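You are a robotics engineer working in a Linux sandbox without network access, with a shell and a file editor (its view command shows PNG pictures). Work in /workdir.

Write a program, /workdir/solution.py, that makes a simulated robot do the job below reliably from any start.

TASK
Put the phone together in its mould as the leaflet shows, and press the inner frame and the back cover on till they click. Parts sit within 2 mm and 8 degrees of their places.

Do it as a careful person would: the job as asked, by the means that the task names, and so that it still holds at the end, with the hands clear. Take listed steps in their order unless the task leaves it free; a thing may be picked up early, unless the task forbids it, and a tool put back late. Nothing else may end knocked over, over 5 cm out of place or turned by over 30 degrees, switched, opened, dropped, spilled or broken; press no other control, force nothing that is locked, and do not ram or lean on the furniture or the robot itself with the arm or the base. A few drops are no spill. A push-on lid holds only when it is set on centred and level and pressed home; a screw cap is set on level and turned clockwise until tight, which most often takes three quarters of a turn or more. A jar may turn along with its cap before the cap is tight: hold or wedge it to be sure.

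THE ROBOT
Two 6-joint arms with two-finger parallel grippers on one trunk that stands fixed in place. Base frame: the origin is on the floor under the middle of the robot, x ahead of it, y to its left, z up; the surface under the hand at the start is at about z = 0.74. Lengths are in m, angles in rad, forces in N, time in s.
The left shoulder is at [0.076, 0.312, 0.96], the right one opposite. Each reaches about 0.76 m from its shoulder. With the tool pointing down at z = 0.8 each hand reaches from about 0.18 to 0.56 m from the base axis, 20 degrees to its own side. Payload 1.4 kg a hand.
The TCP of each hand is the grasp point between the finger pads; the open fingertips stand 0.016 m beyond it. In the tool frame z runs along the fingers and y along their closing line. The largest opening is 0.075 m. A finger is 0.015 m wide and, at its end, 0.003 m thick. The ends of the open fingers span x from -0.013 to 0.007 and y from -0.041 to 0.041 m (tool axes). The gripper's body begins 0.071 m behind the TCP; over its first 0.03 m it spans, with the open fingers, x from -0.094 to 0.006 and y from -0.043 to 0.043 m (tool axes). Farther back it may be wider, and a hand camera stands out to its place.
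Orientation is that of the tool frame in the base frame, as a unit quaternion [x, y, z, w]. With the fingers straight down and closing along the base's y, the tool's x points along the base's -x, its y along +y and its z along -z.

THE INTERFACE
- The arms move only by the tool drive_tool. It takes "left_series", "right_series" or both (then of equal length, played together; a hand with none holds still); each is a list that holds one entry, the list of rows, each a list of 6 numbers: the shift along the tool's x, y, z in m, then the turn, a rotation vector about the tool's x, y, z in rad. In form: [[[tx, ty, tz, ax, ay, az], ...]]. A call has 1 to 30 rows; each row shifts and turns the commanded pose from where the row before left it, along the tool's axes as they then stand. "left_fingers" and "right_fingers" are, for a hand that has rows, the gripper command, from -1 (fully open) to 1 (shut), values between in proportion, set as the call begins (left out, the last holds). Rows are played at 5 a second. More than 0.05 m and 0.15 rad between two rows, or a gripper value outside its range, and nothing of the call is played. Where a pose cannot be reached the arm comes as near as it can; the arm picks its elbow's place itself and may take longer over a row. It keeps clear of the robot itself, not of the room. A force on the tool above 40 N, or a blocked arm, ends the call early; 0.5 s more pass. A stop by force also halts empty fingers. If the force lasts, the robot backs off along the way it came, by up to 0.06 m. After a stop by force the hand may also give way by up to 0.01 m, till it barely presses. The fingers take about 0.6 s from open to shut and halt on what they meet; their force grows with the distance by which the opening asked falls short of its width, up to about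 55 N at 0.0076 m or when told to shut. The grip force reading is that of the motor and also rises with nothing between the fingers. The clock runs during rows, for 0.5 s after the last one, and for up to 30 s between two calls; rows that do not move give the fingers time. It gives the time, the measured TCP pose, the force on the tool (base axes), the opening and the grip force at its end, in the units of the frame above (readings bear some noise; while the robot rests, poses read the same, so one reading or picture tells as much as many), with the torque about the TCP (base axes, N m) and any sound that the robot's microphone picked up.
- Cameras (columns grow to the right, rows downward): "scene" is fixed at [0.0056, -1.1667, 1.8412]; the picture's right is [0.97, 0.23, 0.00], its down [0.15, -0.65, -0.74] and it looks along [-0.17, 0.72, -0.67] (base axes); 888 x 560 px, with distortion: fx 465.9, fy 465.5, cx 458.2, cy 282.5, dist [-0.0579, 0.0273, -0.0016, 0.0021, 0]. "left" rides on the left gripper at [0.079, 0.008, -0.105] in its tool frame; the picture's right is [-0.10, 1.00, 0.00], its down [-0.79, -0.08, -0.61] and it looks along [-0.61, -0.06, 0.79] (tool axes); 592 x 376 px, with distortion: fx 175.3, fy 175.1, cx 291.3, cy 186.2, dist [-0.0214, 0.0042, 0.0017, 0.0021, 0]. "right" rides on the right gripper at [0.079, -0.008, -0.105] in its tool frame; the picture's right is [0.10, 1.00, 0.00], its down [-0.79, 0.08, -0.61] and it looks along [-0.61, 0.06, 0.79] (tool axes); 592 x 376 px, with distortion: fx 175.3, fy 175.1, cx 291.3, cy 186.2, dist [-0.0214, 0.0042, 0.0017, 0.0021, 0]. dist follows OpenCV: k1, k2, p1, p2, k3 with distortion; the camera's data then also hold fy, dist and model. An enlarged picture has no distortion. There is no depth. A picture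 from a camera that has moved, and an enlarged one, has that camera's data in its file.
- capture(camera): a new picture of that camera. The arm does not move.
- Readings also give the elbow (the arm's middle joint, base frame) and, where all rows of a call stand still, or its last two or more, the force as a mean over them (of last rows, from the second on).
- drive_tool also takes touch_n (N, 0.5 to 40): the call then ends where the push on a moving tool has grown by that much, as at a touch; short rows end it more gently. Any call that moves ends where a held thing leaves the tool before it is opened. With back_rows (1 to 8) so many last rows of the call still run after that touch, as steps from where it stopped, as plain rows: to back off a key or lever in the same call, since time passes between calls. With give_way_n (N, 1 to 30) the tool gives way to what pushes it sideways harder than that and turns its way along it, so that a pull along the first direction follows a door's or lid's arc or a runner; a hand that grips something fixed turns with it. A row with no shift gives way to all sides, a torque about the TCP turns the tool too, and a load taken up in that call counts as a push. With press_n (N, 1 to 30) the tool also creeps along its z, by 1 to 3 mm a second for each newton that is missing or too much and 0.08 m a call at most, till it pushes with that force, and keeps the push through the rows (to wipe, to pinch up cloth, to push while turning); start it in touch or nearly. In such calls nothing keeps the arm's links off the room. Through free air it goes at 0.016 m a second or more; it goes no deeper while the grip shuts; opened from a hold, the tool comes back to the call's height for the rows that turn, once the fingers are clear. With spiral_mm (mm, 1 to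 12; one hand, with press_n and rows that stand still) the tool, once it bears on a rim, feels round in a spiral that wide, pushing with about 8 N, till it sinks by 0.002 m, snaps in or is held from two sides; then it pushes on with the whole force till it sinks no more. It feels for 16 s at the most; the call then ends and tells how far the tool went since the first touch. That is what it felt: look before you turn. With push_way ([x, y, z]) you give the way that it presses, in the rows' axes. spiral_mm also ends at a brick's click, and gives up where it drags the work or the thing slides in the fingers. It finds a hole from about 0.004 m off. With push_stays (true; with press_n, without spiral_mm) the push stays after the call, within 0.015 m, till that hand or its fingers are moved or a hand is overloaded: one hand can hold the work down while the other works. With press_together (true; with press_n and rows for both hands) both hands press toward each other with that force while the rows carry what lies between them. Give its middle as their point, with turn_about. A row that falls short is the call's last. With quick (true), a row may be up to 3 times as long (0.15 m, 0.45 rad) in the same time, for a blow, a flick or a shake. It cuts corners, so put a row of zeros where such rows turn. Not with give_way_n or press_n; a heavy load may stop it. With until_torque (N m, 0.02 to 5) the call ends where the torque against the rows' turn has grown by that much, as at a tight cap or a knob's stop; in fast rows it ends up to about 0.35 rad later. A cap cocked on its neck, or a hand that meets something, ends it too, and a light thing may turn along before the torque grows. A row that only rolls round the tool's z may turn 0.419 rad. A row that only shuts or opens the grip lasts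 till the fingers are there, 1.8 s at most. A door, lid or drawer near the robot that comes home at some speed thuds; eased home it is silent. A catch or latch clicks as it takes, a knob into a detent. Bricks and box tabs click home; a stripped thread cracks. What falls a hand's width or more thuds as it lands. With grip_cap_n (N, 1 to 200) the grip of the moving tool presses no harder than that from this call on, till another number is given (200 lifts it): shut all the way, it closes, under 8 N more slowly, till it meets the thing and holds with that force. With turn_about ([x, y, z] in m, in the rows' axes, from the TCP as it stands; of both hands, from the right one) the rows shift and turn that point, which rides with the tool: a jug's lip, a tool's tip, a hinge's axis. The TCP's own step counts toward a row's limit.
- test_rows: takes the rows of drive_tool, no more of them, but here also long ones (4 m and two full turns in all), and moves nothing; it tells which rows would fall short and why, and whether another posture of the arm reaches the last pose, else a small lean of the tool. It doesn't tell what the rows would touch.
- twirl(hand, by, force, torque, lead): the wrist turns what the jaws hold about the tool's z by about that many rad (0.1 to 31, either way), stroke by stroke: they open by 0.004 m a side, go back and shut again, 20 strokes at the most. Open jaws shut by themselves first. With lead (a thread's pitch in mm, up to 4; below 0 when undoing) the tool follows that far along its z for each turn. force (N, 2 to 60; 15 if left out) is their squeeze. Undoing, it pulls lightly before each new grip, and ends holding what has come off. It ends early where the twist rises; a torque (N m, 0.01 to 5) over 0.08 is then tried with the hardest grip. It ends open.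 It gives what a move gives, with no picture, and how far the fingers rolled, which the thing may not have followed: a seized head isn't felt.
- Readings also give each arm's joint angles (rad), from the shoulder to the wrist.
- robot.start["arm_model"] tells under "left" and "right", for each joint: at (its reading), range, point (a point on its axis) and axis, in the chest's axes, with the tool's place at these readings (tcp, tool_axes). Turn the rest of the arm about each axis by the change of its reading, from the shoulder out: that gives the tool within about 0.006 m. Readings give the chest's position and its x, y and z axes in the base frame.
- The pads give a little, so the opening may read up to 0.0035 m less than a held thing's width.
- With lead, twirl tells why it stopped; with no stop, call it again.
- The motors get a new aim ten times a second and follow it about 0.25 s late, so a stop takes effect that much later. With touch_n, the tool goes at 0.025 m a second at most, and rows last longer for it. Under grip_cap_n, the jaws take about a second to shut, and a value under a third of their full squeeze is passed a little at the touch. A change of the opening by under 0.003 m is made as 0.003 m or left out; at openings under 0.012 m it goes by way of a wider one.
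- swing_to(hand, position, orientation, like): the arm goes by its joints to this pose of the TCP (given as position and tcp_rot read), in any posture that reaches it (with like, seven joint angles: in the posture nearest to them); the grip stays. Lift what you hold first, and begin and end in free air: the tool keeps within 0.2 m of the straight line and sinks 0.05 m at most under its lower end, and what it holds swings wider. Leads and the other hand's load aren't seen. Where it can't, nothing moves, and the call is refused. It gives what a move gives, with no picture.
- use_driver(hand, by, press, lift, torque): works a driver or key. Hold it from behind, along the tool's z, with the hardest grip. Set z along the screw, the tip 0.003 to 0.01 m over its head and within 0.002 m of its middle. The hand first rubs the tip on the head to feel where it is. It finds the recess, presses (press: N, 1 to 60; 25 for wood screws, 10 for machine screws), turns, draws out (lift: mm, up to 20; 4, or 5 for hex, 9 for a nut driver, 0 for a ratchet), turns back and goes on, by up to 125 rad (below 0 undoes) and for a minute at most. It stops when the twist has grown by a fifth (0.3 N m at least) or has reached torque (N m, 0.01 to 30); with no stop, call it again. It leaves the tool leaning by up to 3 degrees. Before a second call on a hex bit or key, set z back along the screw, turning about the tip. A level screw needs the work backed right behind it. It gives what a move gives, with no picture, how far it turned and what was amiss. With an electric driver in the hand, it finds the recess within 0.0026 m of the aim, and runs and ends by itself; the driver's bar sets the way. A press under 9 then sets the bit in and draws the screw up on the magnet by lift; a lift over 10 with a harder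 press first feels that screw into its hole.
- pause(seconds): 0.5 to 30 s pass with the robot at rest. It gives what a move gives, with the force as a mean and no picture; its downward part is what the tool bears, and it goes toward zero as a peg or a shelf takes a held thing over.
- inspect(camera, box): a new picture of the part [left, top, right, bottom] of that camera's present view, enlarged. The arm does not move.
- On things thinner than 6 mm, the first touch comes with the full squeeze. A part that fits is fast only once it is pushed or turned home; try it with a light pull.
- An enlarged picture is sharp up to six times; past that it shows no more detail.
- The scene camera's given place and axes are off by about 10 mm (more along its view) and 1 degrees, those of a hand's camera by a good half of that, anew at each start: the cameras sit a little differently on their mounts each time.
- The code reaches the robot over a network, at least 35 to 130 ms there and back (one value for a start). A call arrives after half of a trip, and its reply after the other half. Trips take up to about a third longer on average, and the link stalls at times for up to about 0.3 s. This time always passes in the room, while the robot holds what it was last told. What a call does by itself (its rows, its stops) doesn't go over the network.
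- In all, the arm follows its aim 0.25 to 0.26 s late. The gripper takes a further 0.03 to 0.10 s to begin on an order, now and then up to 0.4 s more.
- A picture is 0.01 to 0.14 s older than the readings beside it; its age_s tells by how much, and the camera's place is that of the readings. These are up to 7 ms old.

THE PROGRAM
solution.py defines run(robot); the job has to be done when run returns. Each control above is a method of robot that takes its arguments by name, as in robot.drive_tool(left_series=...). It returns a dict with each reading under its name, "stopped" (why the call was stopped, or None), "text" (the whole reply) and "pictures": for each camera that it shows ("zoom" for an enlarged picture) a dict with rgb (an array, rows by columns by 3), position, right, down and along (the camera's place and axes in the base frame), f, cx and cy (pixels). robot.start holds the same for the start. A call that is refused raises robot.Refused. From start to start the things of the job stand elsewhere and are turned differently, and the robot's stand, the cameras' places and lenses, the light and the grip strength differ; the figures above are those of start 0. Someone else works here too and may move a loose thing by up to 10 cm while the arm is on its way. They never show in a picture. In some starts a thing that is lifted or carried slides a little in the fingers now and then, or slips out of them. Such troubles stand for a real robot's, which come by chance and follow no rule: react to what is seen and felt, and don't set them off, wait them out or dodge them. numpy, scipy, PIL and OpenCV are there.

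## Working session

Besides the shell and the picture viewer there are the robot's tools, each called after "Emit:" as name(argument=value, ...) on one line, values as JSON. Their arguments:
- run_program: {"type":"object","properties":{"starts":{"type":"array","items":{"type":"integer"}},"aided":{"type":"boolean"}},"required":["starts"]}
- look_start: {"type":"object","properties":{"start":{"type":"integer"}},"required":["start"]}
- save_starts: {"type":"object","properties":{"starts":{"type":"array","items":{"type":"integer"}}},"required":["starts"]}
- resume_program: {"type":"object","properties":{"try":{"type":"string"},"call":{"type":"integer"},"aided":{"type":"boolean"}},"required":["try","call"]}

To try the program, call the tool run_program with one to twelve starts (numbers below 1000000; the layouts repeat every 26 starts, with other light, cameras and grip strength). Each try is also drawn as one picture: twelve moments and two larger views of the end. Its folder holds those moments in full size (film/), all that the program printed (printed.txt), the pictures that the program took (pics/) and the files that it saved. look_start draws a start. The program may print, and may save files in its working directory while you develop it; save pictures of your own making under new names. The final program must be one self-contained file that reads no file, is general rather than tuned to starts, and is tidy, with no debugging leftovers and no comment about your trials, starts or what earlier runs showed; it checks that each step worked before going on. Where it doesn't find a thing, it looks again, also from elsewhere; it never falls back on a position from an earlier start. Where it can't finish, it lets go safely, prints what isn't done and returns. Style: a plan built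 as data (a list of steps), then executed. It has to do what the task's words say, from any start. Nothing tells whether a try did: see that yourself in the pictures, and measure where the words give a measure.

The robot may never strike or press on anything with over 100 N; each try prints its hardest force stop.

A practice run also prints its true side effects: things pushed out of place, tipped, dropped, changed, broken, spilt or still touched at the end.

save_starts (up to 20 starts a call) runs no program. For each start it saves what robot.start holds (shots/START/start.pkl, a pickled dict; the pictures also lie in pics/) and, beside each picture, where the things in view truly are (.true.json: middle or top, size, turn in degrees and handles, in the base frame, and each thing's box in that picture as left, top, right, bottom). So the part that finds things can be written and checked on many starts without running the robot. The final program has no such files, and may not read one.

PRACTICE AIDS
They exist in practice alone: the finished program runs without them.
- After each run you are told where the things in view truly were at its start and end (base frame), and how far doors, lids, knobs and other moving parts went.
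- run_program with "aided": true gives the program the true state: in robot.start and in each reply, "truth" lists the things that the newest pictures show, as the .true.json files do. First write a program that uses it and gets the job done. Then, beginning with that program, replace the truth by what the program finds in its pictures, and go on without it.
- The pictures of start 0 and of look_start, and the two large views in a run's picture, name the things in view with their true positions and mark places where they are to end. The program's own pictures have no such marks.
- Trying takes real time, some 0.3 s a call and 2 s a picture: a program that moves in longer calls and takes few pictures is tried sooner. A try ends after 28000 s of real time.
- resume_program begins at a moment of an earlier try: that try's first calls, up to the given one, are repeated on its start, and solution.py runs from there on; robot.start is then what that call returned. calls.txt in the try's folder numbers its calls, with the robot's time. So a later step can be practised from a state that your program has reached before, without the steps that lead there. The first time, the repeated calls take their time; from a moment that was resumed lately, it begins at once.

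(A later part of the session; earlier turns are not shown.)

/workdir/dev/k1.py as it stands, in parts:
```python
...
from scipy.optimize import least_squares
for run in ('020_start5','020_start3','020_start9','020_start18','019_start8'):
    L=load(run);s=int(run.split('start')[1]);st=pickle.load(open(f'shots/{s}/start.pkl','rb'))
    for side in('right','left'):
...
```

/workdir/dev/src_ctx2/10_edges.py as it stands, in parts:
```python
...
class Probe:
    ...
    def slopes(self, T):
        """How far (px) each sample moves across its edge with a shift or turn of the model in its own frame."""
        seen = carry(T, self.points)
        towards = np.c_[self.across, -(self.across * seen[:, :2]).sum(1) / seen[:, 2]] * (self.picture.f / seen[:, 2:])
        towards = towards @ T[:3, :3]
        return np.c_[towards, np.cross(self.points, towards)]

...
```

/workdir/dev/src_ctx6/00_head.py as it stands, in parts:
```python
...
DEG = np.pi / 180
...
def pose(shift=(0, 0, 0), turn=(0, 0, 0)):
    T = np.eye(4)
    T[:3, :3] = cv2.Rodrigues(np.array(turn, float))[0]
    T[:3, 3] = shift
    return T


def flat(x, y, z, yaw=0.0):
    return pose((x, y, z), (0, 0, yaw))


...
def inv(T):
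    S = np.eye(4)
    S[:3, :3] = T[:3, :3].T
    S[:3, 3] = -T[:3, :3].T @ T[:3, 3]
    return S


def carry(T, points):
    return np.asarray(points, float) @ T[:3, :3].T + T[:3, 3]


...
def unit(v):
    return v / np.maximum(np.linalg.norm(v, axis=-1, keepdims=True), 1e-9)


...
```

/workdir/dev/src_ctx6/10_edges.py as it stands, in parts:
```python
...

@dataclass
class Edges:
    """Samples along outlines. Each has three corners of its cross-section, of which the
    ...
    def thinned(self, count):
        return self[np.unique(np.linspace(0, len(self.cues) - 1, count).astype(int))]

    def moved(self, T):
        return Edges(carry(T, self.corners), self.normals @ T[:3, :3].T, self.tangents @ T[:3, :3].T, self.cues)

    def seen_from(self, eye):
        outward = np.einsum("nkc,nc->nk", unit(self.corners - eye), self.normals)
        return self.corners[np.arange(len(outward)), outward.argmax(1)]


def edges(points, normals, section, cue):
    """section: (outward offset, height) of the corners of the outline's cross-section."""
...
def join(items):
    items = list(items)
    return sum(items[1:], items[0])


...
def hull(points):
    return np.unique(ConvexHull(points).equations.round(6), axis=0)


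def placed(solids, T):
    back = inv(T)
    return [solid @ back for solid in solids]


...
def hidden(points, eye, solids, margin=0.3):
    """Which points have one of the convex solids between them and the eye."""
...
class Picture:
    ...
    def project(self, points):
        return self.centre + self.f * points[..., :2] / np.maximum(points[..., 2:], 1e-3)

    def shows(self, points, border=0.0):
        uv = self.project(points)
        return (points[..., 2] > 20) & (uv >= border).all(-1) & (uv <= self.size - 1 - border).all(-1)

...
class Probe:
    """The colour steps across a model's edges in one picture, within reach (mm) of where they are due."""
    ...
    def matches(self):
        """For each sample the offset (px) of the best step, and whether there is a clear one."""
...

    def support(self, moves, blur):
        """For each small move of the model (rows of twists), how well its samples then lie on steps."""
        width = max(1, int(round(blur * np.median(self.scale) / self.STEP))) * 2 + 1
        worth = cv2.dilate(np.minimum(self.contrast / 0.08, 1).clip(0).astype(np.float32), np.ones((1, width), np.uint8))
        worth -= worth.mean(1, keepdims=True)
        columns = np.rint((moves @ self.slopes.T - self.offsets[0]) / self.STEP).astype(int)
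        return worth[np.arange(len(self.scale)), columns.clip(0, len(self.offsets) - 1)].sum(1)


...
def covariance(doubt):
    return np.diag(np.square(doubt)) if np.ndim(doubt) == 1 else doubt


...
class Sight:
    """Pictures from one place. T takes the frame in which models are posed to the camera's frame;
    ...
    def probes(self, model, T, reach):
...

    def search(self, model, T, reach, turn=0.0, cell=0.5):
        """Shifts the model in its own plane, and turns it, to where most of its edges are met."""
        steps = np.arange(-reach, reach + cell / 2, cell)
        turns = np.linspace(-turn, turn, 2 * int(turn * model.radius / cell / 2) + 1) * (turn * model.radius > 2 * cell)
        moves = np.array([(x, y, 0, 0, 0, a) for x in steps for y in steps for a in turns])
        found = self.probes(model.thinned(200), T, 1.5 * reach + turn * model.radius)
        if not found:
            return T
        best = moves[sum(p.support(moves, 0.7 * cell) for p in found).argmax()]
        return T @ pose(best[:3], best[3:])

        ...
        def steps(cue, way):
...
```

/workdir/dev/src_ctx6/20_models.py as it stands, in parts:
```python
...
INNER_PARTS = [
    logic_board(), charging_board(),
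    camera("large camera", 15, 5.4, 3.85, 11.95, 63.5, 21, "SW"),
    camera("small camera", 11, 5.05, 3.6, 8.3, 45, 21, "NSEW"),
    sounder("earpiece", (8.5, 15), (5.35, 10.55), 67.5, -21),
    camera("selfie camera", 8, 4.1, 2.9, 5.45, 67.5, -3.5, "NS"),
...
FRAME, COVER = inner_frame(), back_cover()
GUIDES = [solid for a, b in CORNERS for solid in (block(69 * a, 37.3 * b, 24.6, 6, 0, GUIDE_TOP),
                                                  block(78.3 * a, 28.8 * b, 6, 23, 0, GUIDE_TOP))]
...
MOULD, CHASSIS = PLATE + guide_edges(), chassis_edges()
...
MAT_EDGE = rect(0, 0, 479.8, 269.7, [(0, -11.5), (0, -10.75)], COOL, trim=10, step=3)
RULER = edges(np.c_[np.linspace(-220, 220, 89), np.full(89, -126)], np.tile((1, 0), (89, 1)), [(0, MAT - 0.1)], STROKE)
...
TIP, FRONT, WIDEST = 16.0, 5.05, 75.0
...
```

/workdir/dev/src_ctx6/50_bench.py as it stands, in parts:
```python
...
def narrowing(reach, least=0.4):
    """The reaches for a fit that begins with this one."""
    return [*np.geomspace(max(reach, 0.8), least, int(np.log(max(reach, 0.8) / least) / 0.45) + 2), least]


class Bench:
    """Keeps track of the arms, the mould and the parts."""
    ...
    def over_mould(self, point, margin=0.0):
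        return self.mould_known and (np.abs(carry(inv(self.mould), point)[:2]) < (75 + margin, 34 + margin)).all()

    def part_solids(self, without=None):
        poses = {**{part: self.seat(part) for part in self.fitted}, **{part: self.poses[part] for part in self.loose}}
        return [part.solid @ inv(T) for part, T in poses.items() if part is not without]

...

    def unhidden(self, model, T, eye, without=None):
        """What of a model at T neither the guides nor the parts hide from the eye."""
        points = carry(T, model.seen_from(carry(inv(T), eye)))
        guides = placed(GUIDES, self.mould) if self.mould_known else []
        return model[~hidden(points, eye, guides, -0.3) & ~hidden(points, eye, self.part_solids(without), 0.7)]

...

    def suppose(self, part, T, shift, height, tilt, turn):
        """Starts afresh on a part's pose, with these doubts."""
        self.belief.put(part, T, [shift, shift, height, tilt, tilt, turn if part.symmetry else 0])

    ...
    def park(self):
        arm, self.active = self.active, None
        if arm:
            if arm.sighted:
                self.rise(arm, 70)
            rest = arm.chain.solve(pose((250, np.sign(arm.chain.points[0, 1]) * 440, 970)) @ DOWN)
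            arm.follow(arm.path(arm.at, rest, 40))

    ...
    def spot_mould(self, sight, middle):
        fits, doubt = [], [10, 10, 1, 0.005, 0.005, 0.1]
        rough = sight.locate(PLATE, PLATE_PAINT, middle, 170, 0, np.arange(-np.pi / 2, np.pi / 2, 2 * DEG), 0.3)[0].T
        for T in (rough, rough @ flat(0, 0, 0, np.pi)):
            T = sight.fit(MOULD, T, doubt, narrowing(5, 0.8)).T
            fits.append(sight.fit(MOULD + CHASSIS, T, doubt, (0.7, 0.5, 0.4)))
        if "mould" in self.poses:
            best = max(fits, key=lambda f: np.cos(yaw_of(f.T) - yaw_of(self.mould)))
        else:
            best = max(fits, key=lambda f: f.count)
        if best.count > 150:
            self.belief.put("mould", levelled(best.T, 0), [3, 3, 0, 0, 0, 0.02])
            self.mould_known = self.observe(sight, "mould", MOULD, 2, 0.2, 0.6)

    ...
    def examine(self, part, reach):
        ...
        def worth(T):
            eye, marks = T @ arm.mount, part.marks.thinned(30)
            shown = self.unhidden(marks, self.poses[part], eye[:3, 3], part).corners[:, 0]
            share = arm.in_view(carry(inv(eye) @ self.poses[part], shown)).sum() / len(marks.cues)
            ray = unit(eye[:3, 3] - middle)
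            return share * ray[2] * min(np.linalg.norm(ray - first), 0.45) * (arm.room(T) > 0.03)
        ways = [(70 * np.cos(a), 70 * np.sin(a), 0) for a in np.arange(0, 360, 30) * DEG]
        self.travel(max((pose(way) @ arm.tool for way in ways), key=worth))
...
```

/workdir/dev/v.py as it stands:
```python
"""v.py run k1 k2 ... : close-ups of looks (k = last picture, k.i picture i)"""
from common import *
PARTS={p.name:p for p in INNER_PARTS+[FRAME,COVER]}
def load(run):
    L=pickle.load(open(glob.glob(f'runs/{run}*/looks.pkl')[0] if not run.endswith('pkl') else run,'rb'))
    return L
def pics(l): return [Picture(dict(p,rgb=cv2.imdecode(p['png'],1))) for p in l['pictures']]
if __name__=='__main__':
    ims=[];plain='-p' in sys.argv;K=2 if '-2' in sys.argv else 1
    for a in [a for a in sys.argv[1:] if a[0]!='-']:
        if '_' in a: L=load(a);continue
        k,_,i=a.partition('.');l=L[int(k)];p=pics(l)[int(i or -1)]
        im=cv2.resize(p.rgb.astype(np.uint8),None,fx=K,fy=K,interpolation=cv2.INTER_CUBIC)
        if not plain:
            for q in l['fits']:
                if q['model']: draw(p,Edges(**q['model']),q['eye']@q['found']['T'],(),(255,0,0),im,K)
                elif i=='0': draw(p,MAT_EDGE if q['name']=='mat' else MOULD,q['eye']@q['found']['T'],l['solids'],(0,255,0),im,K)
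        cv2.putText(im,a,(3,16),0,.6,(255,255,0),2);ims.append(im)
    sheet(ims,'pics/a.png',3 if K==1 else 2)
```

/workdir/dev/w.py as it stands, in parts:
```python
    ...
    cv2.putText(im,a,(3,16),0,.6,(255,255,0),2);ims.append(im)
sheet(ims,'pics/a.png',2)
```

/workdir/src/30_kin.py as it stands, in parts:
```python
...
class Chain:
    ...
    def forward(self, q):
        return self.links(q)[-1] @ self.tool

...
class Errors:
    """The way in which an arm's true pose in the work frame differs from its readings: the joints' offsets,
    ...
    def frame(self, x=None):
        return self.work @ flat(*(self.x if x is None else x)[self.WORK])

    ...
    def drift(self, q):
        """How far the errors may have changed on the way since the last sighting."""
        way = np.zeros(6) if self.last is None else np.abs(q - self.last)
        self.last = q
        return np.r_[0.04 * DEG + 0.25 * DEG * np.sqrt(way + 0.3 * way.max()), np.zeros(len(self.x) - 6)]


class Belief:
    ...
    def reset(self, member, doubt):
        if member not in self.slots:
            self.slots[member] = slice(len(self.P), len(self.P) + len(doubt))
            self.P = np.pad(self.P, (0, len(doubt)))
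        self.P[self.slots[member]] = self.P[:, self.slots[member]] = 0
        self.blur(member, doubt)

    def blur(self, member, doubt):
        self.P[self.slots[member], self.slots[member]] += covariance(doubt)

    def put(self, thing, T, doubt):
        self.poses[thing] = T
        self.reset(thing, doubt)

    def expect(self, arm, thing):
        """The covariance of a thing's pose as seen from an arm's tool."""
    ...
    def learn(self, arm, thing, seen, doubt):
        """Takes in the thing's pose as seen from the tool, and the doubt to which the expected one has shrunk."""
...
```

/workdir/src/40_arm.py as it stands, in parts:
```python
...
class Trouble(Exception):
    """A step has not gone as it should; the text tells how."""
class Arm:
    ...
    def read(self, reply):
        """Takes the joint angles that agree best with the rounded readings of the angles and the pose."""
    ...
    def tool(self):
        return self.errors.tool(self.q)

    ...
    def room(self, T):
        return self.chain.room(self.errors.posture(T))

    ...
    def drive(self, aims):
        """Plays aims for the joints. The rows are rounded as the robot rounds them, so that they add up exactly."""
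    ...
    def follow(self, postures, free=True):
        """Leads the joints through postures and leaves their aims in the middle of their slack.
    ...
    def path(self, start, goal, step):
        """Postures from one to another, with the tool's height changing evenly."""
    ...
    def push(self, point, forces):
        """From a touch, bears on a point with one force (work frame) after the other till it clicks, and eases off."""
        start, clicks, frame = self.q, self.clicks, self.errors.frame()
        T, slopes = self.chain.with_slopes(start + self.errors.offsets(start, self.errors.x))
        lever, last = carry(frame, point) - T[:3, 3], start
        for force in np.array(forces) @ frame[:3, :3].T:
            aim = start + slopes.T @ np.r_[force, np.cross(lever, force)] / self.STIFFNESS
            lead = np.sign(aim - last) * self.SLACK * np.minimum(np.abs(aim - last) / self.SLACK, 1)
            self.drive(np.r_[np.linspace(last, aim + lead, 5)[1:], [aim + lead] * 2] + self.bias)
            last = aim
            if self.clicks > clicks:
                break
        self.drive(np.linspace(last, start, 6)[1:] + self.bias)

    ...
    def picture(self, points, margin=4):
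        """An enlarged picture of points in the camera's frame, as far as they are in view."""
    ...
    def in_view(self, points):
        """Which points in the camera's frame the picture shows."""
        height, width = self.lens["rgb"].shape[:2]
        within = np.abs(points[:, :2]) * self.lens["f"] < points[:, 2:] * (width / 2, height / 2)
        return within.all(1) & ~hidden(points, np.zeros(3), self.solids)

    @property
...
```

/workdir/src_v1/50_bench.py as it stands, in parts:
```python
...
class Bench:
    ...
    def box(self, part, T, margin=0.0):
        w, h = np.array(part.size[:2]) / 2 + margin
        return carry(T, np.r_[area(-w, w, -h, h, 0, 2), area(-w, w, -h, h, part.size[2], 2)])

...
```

```bash
cd /workdir; python3 - <<'EOF'
s=open('src/40_arm.py').read()
s=s.replace('''            lead = np.sign(aim - last) * self.SLACK * np.minimum(np.abs(aim - last) / self.SLACK, 1)
            self.drive(np.r_[np.linspace(last, aim + lead, 5)[1:], [aim + lead] * 2] + self.bias)
''','''            self.drive(np.r_[np.linspace(last, aim, 5)[1:], [aim, aim]] + self.bias)
''')
open('src/40_arm.py','w').write(s)

s=open('src/50_bench.py').read()
a=s.index('    def unhidden(');b=s.index('    def suppose(')
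s=s[:a]+'''    def blinds(self):
        """What hides things from the active camera, in its frame."""
        arm = self.active
        return arm.solids + (placed([hull(self.held.box(0.8))], inv(arm.mount) @ self.in_hand) if self.held else [])

    def shown(self, thing, model, camera=None):
        """What the active camera, where it is or at another pose, would see of a thing's edges."""
        arm, T = self.active, self.poses[thing]
        camera = arm.tool @ arm.mount if camera is None else camera
        eye = camera[:3, 3]
        points = carry(T, model.seen_from(carry(inv(T), eye)))
        guides = placed(GUIDES, self.mould) if self.mould_known else []
        seen = carry(inv(camera), points)
        return model[arm.in_view(seen) & ~hidden(seen, np.zeros(3), self.blinds())
                     & ~hidden(points, eye, guides, -0.3) & ~hidden(points, eye, self.part_solids(thing), 0.7)]

    def observe(self, sight, thing, model, reach, grain=0.1, share=0.6, search=False):
        """Corrects the belief and the sight by a thing that shows within reach of where it is due, if it does."""
        if len(model.cues) < 12:
            return False
        arm, T = self.active, self.poses[thing]
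        doubt, start = self.belief.expect(arm, thing), T
        if search:
            spread = np.sqrt(np.diag(doubt))
            reach = max(3 * spread[:3].max(), reach)
            start = sight.search(model, T, reach, 3 * spread[5], max(reach / 8, 0.3))
            reach = min(reach / 2, 0.5 + model.radius / 20, 4)
        found = sight.fit(model, start, doubt, narrowing(reach, 0.45), T, grain)
        if found.share < share or found.count < 12:
            return False
        self.belief.learn(arm, thing, arm.mount @ sight.T @ found.T, found.doubt)
        sight.T = inv(arm.tool @ arm.mount)
        return True

    def sight(self, points, details):
        """Pictures of some points together, and of further sets of points enlarged."""
        arm = self.active
        if len(points) < 25:
            raise Trouble("the camera has nothing to take its bearings from")
        eye = inv(arm.tool @ arm.mount)
        return Sight([arm.picture(carry(eye, p), 6) for p in (points, *details)], eye, self.blinds())

    def bearings_by_mould(self, details):
        model = self.shown("mould", MOULD)
        sight = self.sight(carry(self.mould, model.corners[:, 0]), details)
        if not self.observe(sight, "mould", model, 5, share=0.55, search=True):
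            self.mould_known = False
            raise Trouble("the mould is not where it was")
        self.observe(sight, "mould", self.shown("mould", CHASSIS), 0.7, share=0.5)
        self.observe(sight, "mat", self.shown("mat", MAT_EDGE), 1, 0.5, 0.7)
        return sight

    def bearings_by_mat(self, details, target):
        """Fits all that lies on the mat as one, and then each thing by itself."""
        marks = [("mat", MAT_EDGE, 0.5)] + [("mould", MOULD, 0.25)] * self.mould_known
        marks += [(part, part.edges.thinned(20 + int(sum(part.size) / 2)), 0.35) for part in self.loose]
        whole = join(self.shown(thing, model).moved(self.poses[thing]) for thing, model, _ in marks)
        sight = self.sight(whole.corners[:, 0], details)
        if not self.observe(sight, "mat", whole, 8, 1.2, 0.45, search=True):
            raise Trouble("the mat was not made out")
        for thing, model, grain in marks + [("mat", RULER, 0.25)]:
            if thing in self.loose:
                self.belief.blur(thing, (0.1, 0.1, 0, 0, 0, 0.002))
            if thing is not target:
                self.observe(sight, thing, self.shown(thing, model), 1.2, grain, 0.65)
        return sight

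    def look(self, *details, target=None, reach=3.0):
        """Takes the active hand's bearings, and those of a part that lies within reach of its pose."""
        arm = self.active
        self.belief.blur(arm, arm.errors.drift(arm.q))
        middle = self.poses[target][:3, 3] if target else arm.tip
        by_mould = self.over_mould(middle, 17) and arm.tip[2] < 80
        if target:
            details = [carry(self.poses[target], target.box(reach + 2))]
        if self.mould_known:
            low = by_mould and arm.tip[2] < self.TRANSIT - 6
            self.belief.blur("mould", np.array([1, 1, 0, 0, 0, 0.007]) * (0.3 if low or self.was_low else 0.05))
            self.was_low = low
        sight = self.bearings_by_mould(details) if by_mould else self.bearings_by_mat(details, target)
        if target:
            model = self.shown(target, target.marks if self.over_mould(middle) else target.edges)
            if not self.observe(sight, target, model, reach, 0.15, 0.75, search=True):
                self.belief.blur(target, (2, 2, 0, 0, 0, 0.06 if target.symmetry else 0))
                if not self.observe(sight, target, model, reach, 0.15, 0.55, search=True):
                    self.loose.discard(target)
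                    self.fitted.discard(target)
                    raise Trouble(f"the {target.name} is not where it was")
        sight.solids = arm.solids
        return sight

'''+s[b:]
s=s.replace('''        return within.all(1) & ~hidden(points, np.zeros(3), self.solids)''','''        return within.all(1)''')
s=s.replace('''            arm.follow(arm.path(arm.at, rest, 40))''','''            arm.follow(arm.path(arm.q, rest, 40))''')
s=s.replace('''self.mould_known = self.observe(sight, "mould", MOULD, 2, 0.2, 0.6)''','''self.mould_known = self.observe(sight, "mould", self.shown("mould", MOULD), 2, 0.2, search=True)''')
s=s.replace('''            eye, marks = T @ arm.mount, part.marks.thinned(30)
            shown = self.unhidden(marks, self.poses[part], eye[:3, 3], part).corners[:, 0]
            share = arm.in_view(carry(inv(eye) @ self.poses[part], shown)).sum() / len(marks.cues)
            ray = unit(eye[:3, 3] - middle)
            return share * ray[2] * min(np.linalg.norm(ray - first), 0.45) * (arm.room(T) > 0.03)
''','''            count = len(self.shown(part, part.marks.thinned(30), T @ arm.mount).cues)
            ray = unit((T @ arm.mount)[:3, 3] - middle)
            return count * ray[2] * min(np.linalg.norm(ray - first), 0.45) * (arm.room(T) > 0.03)
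''')
open('src/50_bench.py','w').write(s)
s=open('src/40_arm.py').read()
s=s.replace('''        within = np.abs(points[:, :2]) * self.lens["f"] < points[:, 2:] * (width / 2, height / 2)
        return within.all(1) & ~hidden(points, np.zeros(3), self.solids)
''','''        return (np.abs(points[:, :2]) * self.lens["f"] < points[:, 2:] * (width / 2, height / 2)).all(1)
''')
open('src/40_arm.py','w').write(s)
EOF
cat > dev/k2.py <<'EOF'
"""offline test of the bearings on stored looks with disturbed beliefs"""
from v import *
import io,copy
class Fake:
    def __init__(s,st): s.start=st
    def swing_to(s,**k): return s.start
rng=np.random.default_rng(0)
SD=float(sys.argv[1]) if len(sys.argv)>1 else .4
P=dict(zip([p.name for p in INNER_PARTS+[FRAME,COVER]],[(150,-55,3),(-140,-55,-4),(140,5,6),(200,5,-2),(205,-80,-4),(205,-40,3),(-140,5,0),(-200,-55,6),(0,108,3),(-148,105,0),(148,105,0)]))
bad=0;n=0
for run in ('020_start5','020_start3','020_start9','020_start18'):
    L=load(run);s=int(run.split('start')[1]);st=pickle.load(open(f'shots/{s}/start.pkl','rb'))
    Bench.find_mats=lambda self:[np.eye(4)]
    seen=set();gone=set()
    for k,l in enumerate(L):
        if l['held']: gone.add(l['held'])
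        if 'tool' not in l or not l['fits'] or l['fits'][0]['name']!='mat' or l['mould'] is None or l['held']: continue
        tip=carry(l['tool'],(0,0,TIP));key=(l['side'],)+tuple((tip/(40,40,15)).round())
        if key in seen or tip[2]>100: continue
        seen.add(key);out=[]
        for rep in range(4):
            b=Bench(Fake(st));arm=b.active=b.arms[l['side']=='left'];arm.q=l['q'];arm.mount=l['mount'];arm.opening=l['opening']
            arm.errors=Errors(arm.chain,arm.chain.forward(arm.q)@inv(l['tool']))
            b.belief.reset(arm,np.r_[[SD*DEG]*6,np.zeros(6),[.1*DEG]*2,.1,.1,.1,0]);arm.errors.x[:6]=rng.normal(0,SD*DEG,6)*(rep>0)
            b.belief.put('mould',l['mould'],[.3,.3,0,0,0,.002]);b.mould_known=True
            for p in INNER_PARTS+[FRAME,COVER]:
                u,v,w=P[p.name]
                if p.name in l['fitted']: b.fitted.add(p)
                elif p.name not in gone: b.suppose(p,flat(u+rng.normal(0,.3),v-20+rng.normal(0,.3),-3,w*DEG),.3,0,0,.005);b.loose.add(p)
            b.sight=lambda pts,d: Sight(pics(l),inv(arm.tool@arm.mount),b.blinds())
            rec=[];f0=Sight.fit
            def fit(self,*a,**kw):
                f=f0(self,*a,**kw);rec.append(f);return f
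            Sight.fit=fit;t=time.time();before=arm.tip
            try: b.bearings_by_mat([],None);ok=''
            except Trouble: ok='!'
            Sight.fit=f0
            out.append((ok,rec[0].share,rec[0].count,arm.tip-tip,np.linalg.norm(before-tip)))
        ref=out[0][3];n+=3;bad+=sum(np.abs(o[3]-ref).max()>1 for o in out[1:])
        print(run[4:],k,tip.round(),ref.round(1),'%.2f/%d'%out[0][1:3],' | '.join('%s%.2f %.0f>%.1f'%(o[0],o[1],o[4],np.abs(o[3]-ref).max()) for o in out[1:]),'%.1fs'%(time.time()-t))
print(bad,n)
EOF
python3 dev/k2.py .4
```

```text
start5 3 [157. -76.  19.] [-0.  -0.   0.1] 0.73/630 0.71 3>0.0 | 0.67 4>0.1 | 0.66 5>0.0 0.3s
start5 4 [155. -75.   6.] [-0.  -0.   0.1] 0.71/586 0.74 3>0.0 | 0.69 6>0.1 | 0.67 3>0.0 0.3s
start5 16 [-152.  -78.   20.] [-0.1  0.2  0.1] 0.74/463 0.78 2>0.2 | 0.73 4>0.2 | !0.27 9>7.5 0.1s
start5 17 [-147.  -76.    5.] [-0.1  0.1  0.2] 0.81/472 0.65 3>0.2 | !0.24 6>4.1 | 0.69 3>0.3 0.2s
start5 32 [142. -18.  19.] [0.4 0.9 0.2] 0.50/330 0.59 4>0.1 | 0.67 4>0.2 | 0.51 2>0.1 0.2s
start5 33 [140. -16.   5.] [ 0.   0.7 -0. ] 0.58/350 0.66 4>0.4 | 0.63 3>0.1 | !0.26 6>3.9 0.1s
start5 34 [140. -15.  -2.] [ 0.1  0.9 -0.2] 0.68/379 0.47 3>0.3 | !0.37 5>4.8 | !0.42 3>1.9 0.1s
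start5 46 [197. -14.  22.] [-0.3  0.5  0.2] 0.63/428 !0.36 7>4.8 | 0.66 6>0.3 | 0.75 4>0.4 0.2s
start5 47 [200. -15.   5.] [-0.1  0.3  0.1] 0.73/456 0.63 2>0.1 | 0.60 3>0.1 | 0.72 3>0.1 0.2s
start5 66 [ 209. -101.   20.] [ 0.1  0.1 -0.2] 0.62/292 0.73 3>0.2 | 0.57 4>0.9 | 0.52 1>0.3 0.2s
start5 67 [ 204. -100.    5.] [ 0.1  0.  -0.3] 0.63/268 !0.39 3>2.0 | !0.43 6>5.6 | 0.49 2>1.6 0.2s
start5 68 [ 205. -100.   -2.] [-0.  -0.1 -0.3] 0.57/234 !0.42 4>2.5 | 0.59 5>0.2 | !0.35 3>1.7 0.1s
start5 77 [203. -59.  22.] [-0.  -0.1  0.2] 0.72/568 0.60 6>0.1 | 0.67 7>0.2 | !0.24 9>6.4 0.1s
start5 80 [-137.  -14.   22.] [ 0.3 -0.2  0.2] 0.78/593 0.72 5>0.1 | 0.71 5>0.2 | 0.71 6>0.4 0.2s
start5 81 [-142.  -14.    4.] [-0.1 -0.1 -0.2] 0.76/506 0.82 6>0.2 | 0.69 5>0.3 | 0.78 4>0.1 0.2s
start5 82 [-139.  -16.   -2.] [ 0.2 -0.2 -0.2] 0.75/485 0.83 4>0.2 | 0.62 7>0.2 | 0.79 3>0.3 0.2s
start5 101 [-196.  -73.   17.] [-0.   0.1  0. ] 0.60/262 0.60 5>0.3 | !0.30 5>3.6 | 0.63 3>0.1 0.1s
start5 102 [-189.  -74.    5.] [-0.1  0.1 -0.1] 0.61/246 !0.36 3>2.1 | 0.67 4>0.8 | 0.61 3>0.2 0.1s
start5 103 [-0. 89. 22.] [ 0.  0. -0.] 0.72/462 0.77 9>0.1 | 0.52 10>0.8 | 0.76 8>0.1 0.2s
start5 104 [-3. 88.  6.] [-0.1  0.   0.1] 0.74/438 0.70 4>0.3 | !0.36 12>10.6 | 0.51 6>0.5 0.2s
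start5 110 [-151.   80.    5.] [-0.3  0.6 -0.4] 0.56/272 0.54 6>0.1 | 0.60 5>0.1 | !0.43 7>4.8 0.1s
start5 112 [153.  89.  25.] [0.  0.1 0.1] 0.74/518 0.76 8>0.3 | 0.66 5>0.1 | 0.66 7>0.4 0.2s
start5 113 [145.  91.   7.] [ 0.   0.1 -0. ] 0.68/430 0.64 6>0.1 | 0.61 6>0.2 | 0.69 3>0.1 0.2s
start3 3 [153. -75.  23.] [-0.  -0.1 -0.1] 0.77/410 0.83 2>0.2 | 0.69 6>0.1 | 0.61 4>0.1 0.2s
start3 4 [156. -75.   6.] [-0.   0.   0.1] 0.78/349 0.63 4>0.4 | 0.85 5>0.0 | 0.54 9>0.2 0.2s
start3 22 [-145.  -74.   23.] [-0.2  0.2  0. ] 0.73/475 !0.27 9>6.2 | 0.64 3>0.2 | 0.72 4>0.1 0.2s
start3 23 [-146.  -75.    6.] [-0.1  0.  -0. ] 0.76/444 0.70 5>0.2 | 0.47 5>0.9 | 0.67 3>0.1 0.2s
start3 32 [139. -13.  22.] [ 0.1 -0.3 -0. ] 0.89/457 0.81 3>0.1 | 0.79 2>0.1 | 0.83 3>0.2 0.2s
start3 33 [139. -14.   5.] [ 0.1 -0.2  0. ] 0.76/380 0.53 5>2.6 | 0.73 4>0.1 | 0.56 4>2.4 0.2s
start3 34 [142. -13.  -1.] [ 0.1 -0.1 -0.1] 0.80/394 0.82 4>0.1 | 0.78 3>0.1 | 0.81 2>0.2 0.2s
start3 47 [199. -18.  15.] [ 0.1  0.1 -0.1] 0.82/456 0.48 10>1.9 | 0.73 6>0.4 | 0.52 7>0.1 0.2s
start3 48 [198. -14.   3.] [ 0.1  0.2 -0.3] 0.72/354 0.67 3>0.0 | 0.47 3>0.9 | !0.43 6>5.1 0.1s
start3 50 [203. -99.  26.] [-0.1  0.1  0.1] 0.75/231 0.70 3>0.3 | 0.62 5>0.1 | 0.61 6>0.0 0.2s
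start3 51 [203. -99.   4.] [ 0.   0.1 -0.1] 0.70/173 0.62 7>0.2 | 0.70 3>0.2 | 0.67 2>0.5 0.2s
start3 52 [ 201. -101.   -4.] [ 0.2 -0.1 -0.4] 0.84/199 0.51 10>0.1 | !0.39 6>5.6 | !0.44 5>3.2 0.1s
start3 70 [206. -61.  21.] [-0.1 -0.   0. ] 0.83/532 0.79 10>0.2 | !0.25 10>8.8 | 0.64 1>0.4 0.2s
start3 71 [206. -59.   5.] [-0. -0.  0.] 0.75/438 0.79 5>0.3 | 0.75 9>0.1 | 0.75 3>0.1 0.2s
start3 73 [-137.  -12.   24.] [ 0.  -0.3 -0.1] 0.76/578 0.73 2>0.2 | 0.80 5>0.1 | 0.55 6>0.1 0.2s
start3 74 [-140.  -14.    4.] [-0.1 -0.1 -0.4] 0.79/518 0.79 4>0.2 | 0.70 5>0.2 | !0.10 11>8.0 0.1s
start3 85 [-190.  -73.   23.] [-0.   0.1 -0.1] 0.70/344 0.55 2>0.3 | 0.51 8>0.3 | 0.57 7>0.2 0.2s
start3 86 [-188.  -74.    6.] [-0.   0.1  0. ] 0.71/324 0.71 5>0.3 | 0.60 2>0.1 | 0.59 1>0.3 0.1s
start3 96 [ 1. 89. 23.] [-0.1 -0.  -0. ] 0.85/557 0.79 4>0.2 | 0.74 9>0.1 | 0.76 4>0.1 0.2s
start3 97 [ 0. 88.  5.] [-0.1 -0.  -0.1] 0.81/463 0.66 6>0.2 | 0.52 5>1.0 | 0.78 5>0.2 0.2s
start3 107 [-142.   84.   21.] [-0.2 -0.1 -0.3] 0.84/441 0.65 7>0.1 | 0.88 8>0.3 | 0.84 1>0.1 0.2s
start3 108 [-148.   85.    4.] [ 0.   0.1 -0.2] 0.84/373 0.68 2>0.2 | 0.87 4>0.2 | 0.67 7>0.2 0.1s
start3 121 [153.  82.  20.] [ 0.  -0.2 -0.4] 0.73/313 0.53 9>0.6 | 0.71 5>0.2 | 0.64 6>0.3 0.2s
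start3 122 [150.  85.   5.] [-0.6  0.5  0.4] 0.53/206 !0.21 8>7.0 | !0.44 3>2.3 | !0.38 12>7.9 0.1s
start9 3 [155. -74.  22.] [-0.2 -0.   0.2] 0.77/703 0.74 8>0.0 | 0.71 7>0.0 | !0.33 7>3.9 0.1s
start9 4 [155. -75.   6.] [ 0. -0. -0.] 0.71/592 0.75 6>0.0 | 0.70 2>0.0 | 0.66 2>0.1 0.2s
start9 23 [-146.  -74.   21.] [-0.1  0.1  0.1] 0.69/548 0.75 3>0.1 | 0.72 5>0.1 | 0.74 5>0.2 0.2s
start9 24 [-146.  -76.    7.] [-0.   0.1  0.1] 0.71/533 0.67 2>0.1 | 0.76 6>0.0 | 0.72 5>0.1 0.2s
start9 29 [141. -19.  20.] [-0.  0.  0.] 0.43/255 0.46 6>0.6 | !0.37 5>4.1 | !0.41 4>3.3 0.1s
start9 30 [139. -19.   4.] [-0.  0.  0.] 0.43/242 !0.44 2>2.1 | !0.14 7>6.7 | !0.42 8>7.0 0.1s
start9 42 [197. -14.  23.] [0.1 0.2 0. ] 0.70/335 0.65 5>0.5 | 0.47 5>2.0 | !0.07 12>9.4 0.1s
start9 43 [200. -16.   5.] [0.1 0.1 0.1] 0.86/396 0.51 7>0.3 | 0.69 4>0.3 | 0.62 4>0.2 0.2s
start9 64 [205. -97.  21.] [-0.1  0.1  0.4] 0.66/290 0.58 2>0.1 | 0.49 5>1.6 | 0.60 4>1.2 0.2s
start9 65 [ 205. -100.    5.] [0.2 0.  0.5] 0.56/216 0.62 1>0.3 | !0.43 4>3.6 | !0.29 4>2.9 0.1s
start9 66 [ 207. -101.   -3.] [ 0.3 -0.   0.5] 0.58/213 !0.33 3>2.3 | !0.41 2>1.6 | 0.45 1>1.2 0.2s
start9 87 [-138.  -15.   23.] [-0. -0. -0.] 0.05/33 !0.29 9>6.7 | !0.27 9>7.0 | !0.16 3>2.7 0.1s
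start9 88 [-192.  -74.   17.] [-0. -0. -0.] 0.02/10 !0.01 2>1.6 | !0.04 1>0.9 | !0.01 5>4.4 0.1s
start9 89 [-1. 90. 19.] [0.5 0.  0.8] 0.52/253 !0.22 15>12.5 | !0.17 8>6.3 | !0.38 10>8.5 0.1s
start9 90 [-86. 102.  32.] [ 0.3  0.6 -0.8] 0.55/271 !0.42 5>4.5 | !0.36 4>3.8 | !0.38 6>4.9 0.1s
start9 91 [-99.  87.   7.] [-0.  0.  0.] 0.42/204 !0.43 10>9.4 | !0.38 7>5.3 | !0.36 9>5.9 0.1s
start9 92 [175.  79.  19.] [ 0.2 -0.2  0. ] 0.80/276 !0.25 11>10.3 | 0.73 10>0.4 | 0.89 4>0.1 0.1s
start9 93 [176.  84.   1.] [-0.   0.1  0.1] 0.79/243 0.58 3>0.2 | 0.63 5>0.2 | 0.56 5>0.2 0.1s
start18 3 [152. -76.  19.] [ 0.  -0.1 -0.1] 0.73/425 0.57 2>0.4 | 0.64 6>0.2 | 0.70 6>0.1 0.2s
start18 4 [154. -75.   5.] [ 0.1 -0.2 -0.3] 0.68/375 !0.41 4>3.8 | 0.65 5>0.5 | 0.62 7>0.1 0.2s
start18 5 [-145.  -68.   24.] [-0.2  0.1 -0.1] 0.71/542 0.70 2>0.1 | 0.74 4>0.3 | 0.78 4>0.1 0.2s
start18 6 [-147.  -75.    6.] [-0.2  0.1 -0. ] 0.71/505 0.57 3>0.1 | !0.30 10>8.0 | !0.42 11>7.8 0.1s
start18 9 [136. -16.  15.] [ 0.  -0.1  0.1] 0.76/447 0.61 9>0.1 | 0.75 6>0.0 | 0.82 2>0.0 0.2s
start18 10 [142. -14.   7.] [ 0.1 -0.2  0.1] 0.77/446 !0.39 3>2.3 | 0.56 5>0.1 | 0.73 8>0.1 0.2s
start18 11 [202. -14.  22.] [ 0.4 -0.2  0.5] 0.57/381 !0.10 10>9.0 | 0.61 3>0.4 | !0.21 13>11.4 0.1s
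start18 13 [204. -97.  30.] [ 0.4 -1.1 -1.3] 0.52/222 0.52 4>0.3 | 0.46 4>1.8 | !0.35 3>1.4 0.1s
start18 14 [208. -96.  12.] [ 0.8 -1.2 -0.9] 0.46/182 !0.33 3>1.6 | 0.48 1>0.7 | !0.35 4>4.6 0.1s
start18 15 [205. -97.   3.] [ 1.1 -0.6 -1. ] 0.54/209 !0.37 9>7.0 | !0.33 5>5.0 | !0.43 7>6.4 0.1s
start18 18 [210. -60.  28.] [ 0.6 -0.8 -1.2] 0.57/249 !0.42 3>3.4 | !0.44 6>5.0 | !0.42 6>5.8 0.1s
start18 19 [207. -60.   5.] [ 0.7 -1.1 -0.8] 0.59/236 !0.42 3>3.7 | 0.46 3>0.1 | 0.48 3>1.3 0.2s
start18 22 [-136.  -12.   21.] [-0.   0.4 -0.1] 0.72/432 0.71 7>0.2 | 0.63 4>0.3 | 0.60 4>0.1 0.2s
start18 23 [-140.  -16.    5.] [-0.   0.3 -0. ] 0.64/345 0.65 6>0.3 | !0.29 11>8.8 | 0.68 6>0.2 0.2s
start18 24 [-140.  -16.   -3.] [-0.1  0.2 -0.1] 0.75/392 0.73 3>0.0 | 0.68 9>0.1 | !0.42 8>5.5 0.1s
start18 25 [-187.  -71.   24.] [ 0.1 -0.1 -0.1] 0.68/386 0.59 2>0.7 | 0.73 3>0.0 | 0.69 2>0.1 0.2s
start18 26 [-190.  -74.    4.] [-0.2  0.1  0.3] 0.68/324 0.67 2>0.0 | 0.55 9>0.1 | 0.62 5>0.0 0.2s
start18 37 [ 3. 93. 27.] [ 0.9 -0.5  1. ] 0.64/371 0.56 10>0.6 | 0.64 8>0.3 | 0.65 10>0.2 0.2s
start18 38 [-2. 92.  5.] [ 0.  0. -0.] 0.44/205 !0.13 10>9.4 | !0.40 5>3.1 | !0.29 7>4.4 0.1s
start18 39 [-147.   84.   23.] [-0.2 -0.2 -0.3] 0.78/581 0.77 7>0.0 | 0.75 3>0.1 | 0.79 6>0.1 0.2s
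start18 40 [-147.   87.    4.] [-0.1 -0.2 -0.4] 0.74/496 0.70 2>0.1 | 0.65 10>0.2 | 0.69 4>0.2 0.2s
start18 44 [82. 79. -0.] [ 0.  0. -0.] 0.32/182 !0.33 7>4.6 | !0.13 8>6.6 | !0.23 4>4.0 0.1s
85 261
```

```bash
cd /workdir; python3 - <<'EOF'
s=open('src/10_edges.py').read()
a=s.index('    def support(');b=s.index('@dataclass\nclass Fit')
s=s[:a]+'''    def support(self, moves):
        """For each of a cloud of small moves of the model (rows of twists), how well its samples then lie on steps."""
        shifts = moves @ self.slopes.T / self.STEP
        width = 2 * int(np.median(shifts.std(0)) / 5 + 1) + 1
        worth = np.minimum(self.contrast / 0.08, 1).clip(0).astype(np.float32)
        worth = cv2.blur(cv2.dilate(worth, np.ones((1, width), np.uint8)), (width, 1))
        worth -= worth.mean(1, keepdims=True)
        columns = np.rint(shifts + len(self.offsets) // 2).astype(int).clip(0, len(self.offsets) - 1)
        return worth[np.arange(len(self.scale)), columns].sum(1)


'''+s[b:]
a=s.index('    def search(');b=s.index('    def fit(')
s=s[:a]+'''    def search(self, model, T, doubt):
        """Tries poses within the doubt of T at random, and closes in on the one in which most of the model's edges are met."""
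        doubt, move = 1.5 * covariance(doubt), np.zeros(6)
        spread = np.sqrt(np.diag(doubt))
        found = self.probes(model.thinned(250), T, 3 * (spread[:3].max() + spread[3:].max() * model.radius))
        dice = np.random.default_rng(0)
        for count in (5000, 2500, 1500, 1000, 1000) if found else ():
            moves = dice.multivariate_normal(move, doubt, count, check_valid="ignore")
            best = moves[np.argsort(sum(p.support(moves) for p in found))[-30:]]
            move, doubt = best[-8:].mean(0), 1.3 * np.cov(best.T)
        return T @ pose(move[:3], move[3:])

'''+s[b:]
open('src/10_edges.py','w').write(s)
s=open('src/50_bench.py').read()
a=s.index('        doubt, start = self.belief.expect(arm, thing), T');b=s.index('        found = sight.fit(model, start, doubt, narrowing(reach, 0.45)')
s=s[:a]+'''        doubt = self.belief.expect(arm, thing)
        start = sight.search(model, T, doubt + covariance([search, search, 0, 0, 0, 0])) if search else T
'''+s[b:]
s=s.replace('self.observe(sight, "mat", whole, 8, 1.2, 0.45, search=True)','self.observe(sight, "mat", whole, 2, 0.6, 0.45, search=1)')
open('src/50_bench.py','w').write(s)
EOF
sed -i "s/        print(run\[4:\],k/        if '-v' in sys.argv or any(o[0] or np.abs(o[3]-ref).max()>.6 for o in out): print(run[4:],k/; s/if key in seen or tip\[2\]>100: continue/if key in seen or tip[2]>100 or (s==9 and 87<=k<=91) or (s==18 and k in(38,44)): continue/" dev/k2.py; python3 dev/k2.py .4
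```

```text
start5 67 [ 204. -100.    5.] [ 0.2  0.  -0.4] 0.68/290 0.64 3>0.1 | 0.51 6>0.4 | 0.65 2>0.7 0.2s
start5 102 [-189.  -74.    5.] [-0.1  0.1 -0.1] 0.63/254 0.62 3>0.0 | 0.70 4>0.7 | 0.67 3>0.3 0.2s
start5 104 [-3. 88.  6.] [-0.1  0.2  0.3] 0.70/417 0.72 4>0.2 | 0.73 12>0.2 | 0.69 6>0.7 0.2s
start3 47 [199. -18.  15.] [ 0.1  0.  -0.2] 0.83/459 0.62 10>0.7 | 0.74 6>0.3 | 0.76 7>0.2 0.2s
start3 48 [198. -14.   3.] [ 0.   0.2 -0.3] 0.71/347 0.68 3>0.0 | 0.63 3>0.8 | 0.70 6>0.2 0.3s
start3 51 [203. -99.   4.] [ 0.   0.1 -0.1] 0.72/176 0.75 7>0.9 | 0.68 3>0.2 | 0.73 2>1.0 0.2s
start3 122 [150.  85.   5.] [-0.8  0.6  0.4] 0.60/235 !0.31 8>6.9 | 0.51 3>0.2 | 0.48 12>0.1 0.2s
start9 29 [141. -19.  20.] [ 0.1  1.5 -0.4] 0.57/343 0.56 6>1.1 | 0.47 5>1.1 | !0.41 4>2.6 0.1s
start9 64 [205. -97.  21.] [-0.1  0.1  0.5] 0.70/306 0.62 2>0.4 | 0.64 5>1.4 | 0.69 4>1.1 0.2s
start9 65 [ 205. -100.    5.] [ 0.1 -0.   0.4] 0.56/217 0.66 1>0.4 | 0.61 4>0.4 | 0.64 4>0.8 0.2s
start9 66 [ 207. -101.   -3.] [ 0.3 -0.   0.6] 0.59/216 0.63 3>0.7 | 0.62 2>0.1 | 0.60 1>0.1 0.2s
start9 93 [176.  84.   1.] [-0.1  0.2  0.1] 0.74/226 0.75 2>0.2 | 0.68 3>0.4 | 0.59 6>1.2 0.1s
start18 11 [202. -14.  22.] [-0.2  0.4 -0.3] 0.57/386 0.60 4>0.9 | 0.56 3>0.9 | 0.59 6>1.0 0.2s
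start18 13 [204. -97.  30.] [ 1.1 -1.1 -1.9] 0.52/220 0.63 4>0.7 | !0.45 2>2.7 | 0.62 4>0.6 0.2s
start18 14 [208. -96.  12.] [ 0.7 -1.1 -0.5] 0.48/189 0.49 3>1.0 | !0.44 11>8.1 | !0.44 5>4.7 0.1s
start18 15 [205. -97.   3.] [ 0.9 -0.6 -0.9] 0.51/195 0.51 9>1.3 | 0.57 7>0.2 | 0.55 2>0.3 0.2s
start18 26 [-190.  -74.    4.] [-0.1  0.   0.1] 0.72/342 0.69 9>0.2 | 0.51 9>0.6 | 0.72 8>0.1 0.2s
12 240
```

```bash
cd /workdir; cat > dev/k3.py <<'EOF'
src=open('dev/k2.py').read()
src=src.replace("for rep in range(4):","for rep in range(1):").replace("if key in seen or tip[2]>100","if f'{s}.{k}' not in sys.argv or tip[2]>100").replace("SD=float(sys.argv[1]) if len(sys.argv)>1 else .4","SD=.4;ims=[]")
src=src.replace("        ref=out[0][3]","""        p=pics(l)[0];K=1.5;im=cv2.resize(p.rgb.astype(np.uint8),None,fx=K,fy=K,interpolation=cv2.INTER_CUBIC);T=inv(arm.tool@arm.mount)
        for thing,model in [('mat',MAT_EDGE),('mat',RULER),('mould',MOULD)]+[(q,q.edges.thinned(20+int(sum(q.size)/2))) for q in b.loose]:
            model=b.shown(thing,model).moved(b.poses[thing])
            Pp=model.seen_from(inv(T)[:3,3]);C=carry(T,Pp);ok=p.shows(C,4)
            if ok.sum()<2: continue
            pr=Probe(p,Pp[ok],model[ok],T,0.45);off,clear=pr.matches();met=clear&(np.abs(off)<np.maximum(.2*pr.scale,.7))
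            for u,m,c in zip(p.project(C[ok]),met,clear):
                cv2.circle(im,tuple(np.rint(((u+.5)*K-.5)*16).astype(int).tolist()),14,(0,255,0) if m else (255,255,0) if c else (255,0,0),-1,cv2.LINE_AA,4)
        ims.append(im);print([(round(f.share,2),f.count) for f in rec],p.f,p.centre)
        ref=out[0][3]""")
exec(src+"\nsheet(ims,'pics/a.png',2)")
EOF
python3 dev/k3.py 18.13 18.14 9.64 3.122
```

```text
[(np.float64(0.61), 238), (np.float64(0.58), 68), (np.float64(0.93), 80), (np.float64(0.6), 78), (np.float64(0.0), 0), (np.float64(0.87), 26), (np.float64(1.0), 22)] 246.5 [425.9 273.1]
[(np.float64(0.71), 354), (np.float64(1.0), 196), (np.float64(0.53), 32), (np.float64(0.71), 34), (np.float64(0.55), 18), (np.float64(0.5), 65), (np.float64(0.37), 11)] 316.1 [518.3 163.3]
[(np.float64(0.61), 260), (np.float64(0.8), 114), (np.float64(0.83), 25), (np.float64(0.88), 29), (np.float64(0.52), 17), (np.float64(0.52), 29), (np.float64(0.56), 51), (np.float64(0.16), 6), (np.float64(0.27), 7)] 254.0 [152.  279.7]
[(np.float64(0.55), 217), (np.float64(0.67), 82), (np.float64(0.53), 16), (np.float64(0.58), 19), (np.float64(0.21), 7), (np.float64(0.52), 29), (np.float64(0.77), 60), (np.float64(0.11), 4), (np.float64(0.0), 0)] 243.6 [167.5 268.2]
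0 12
```

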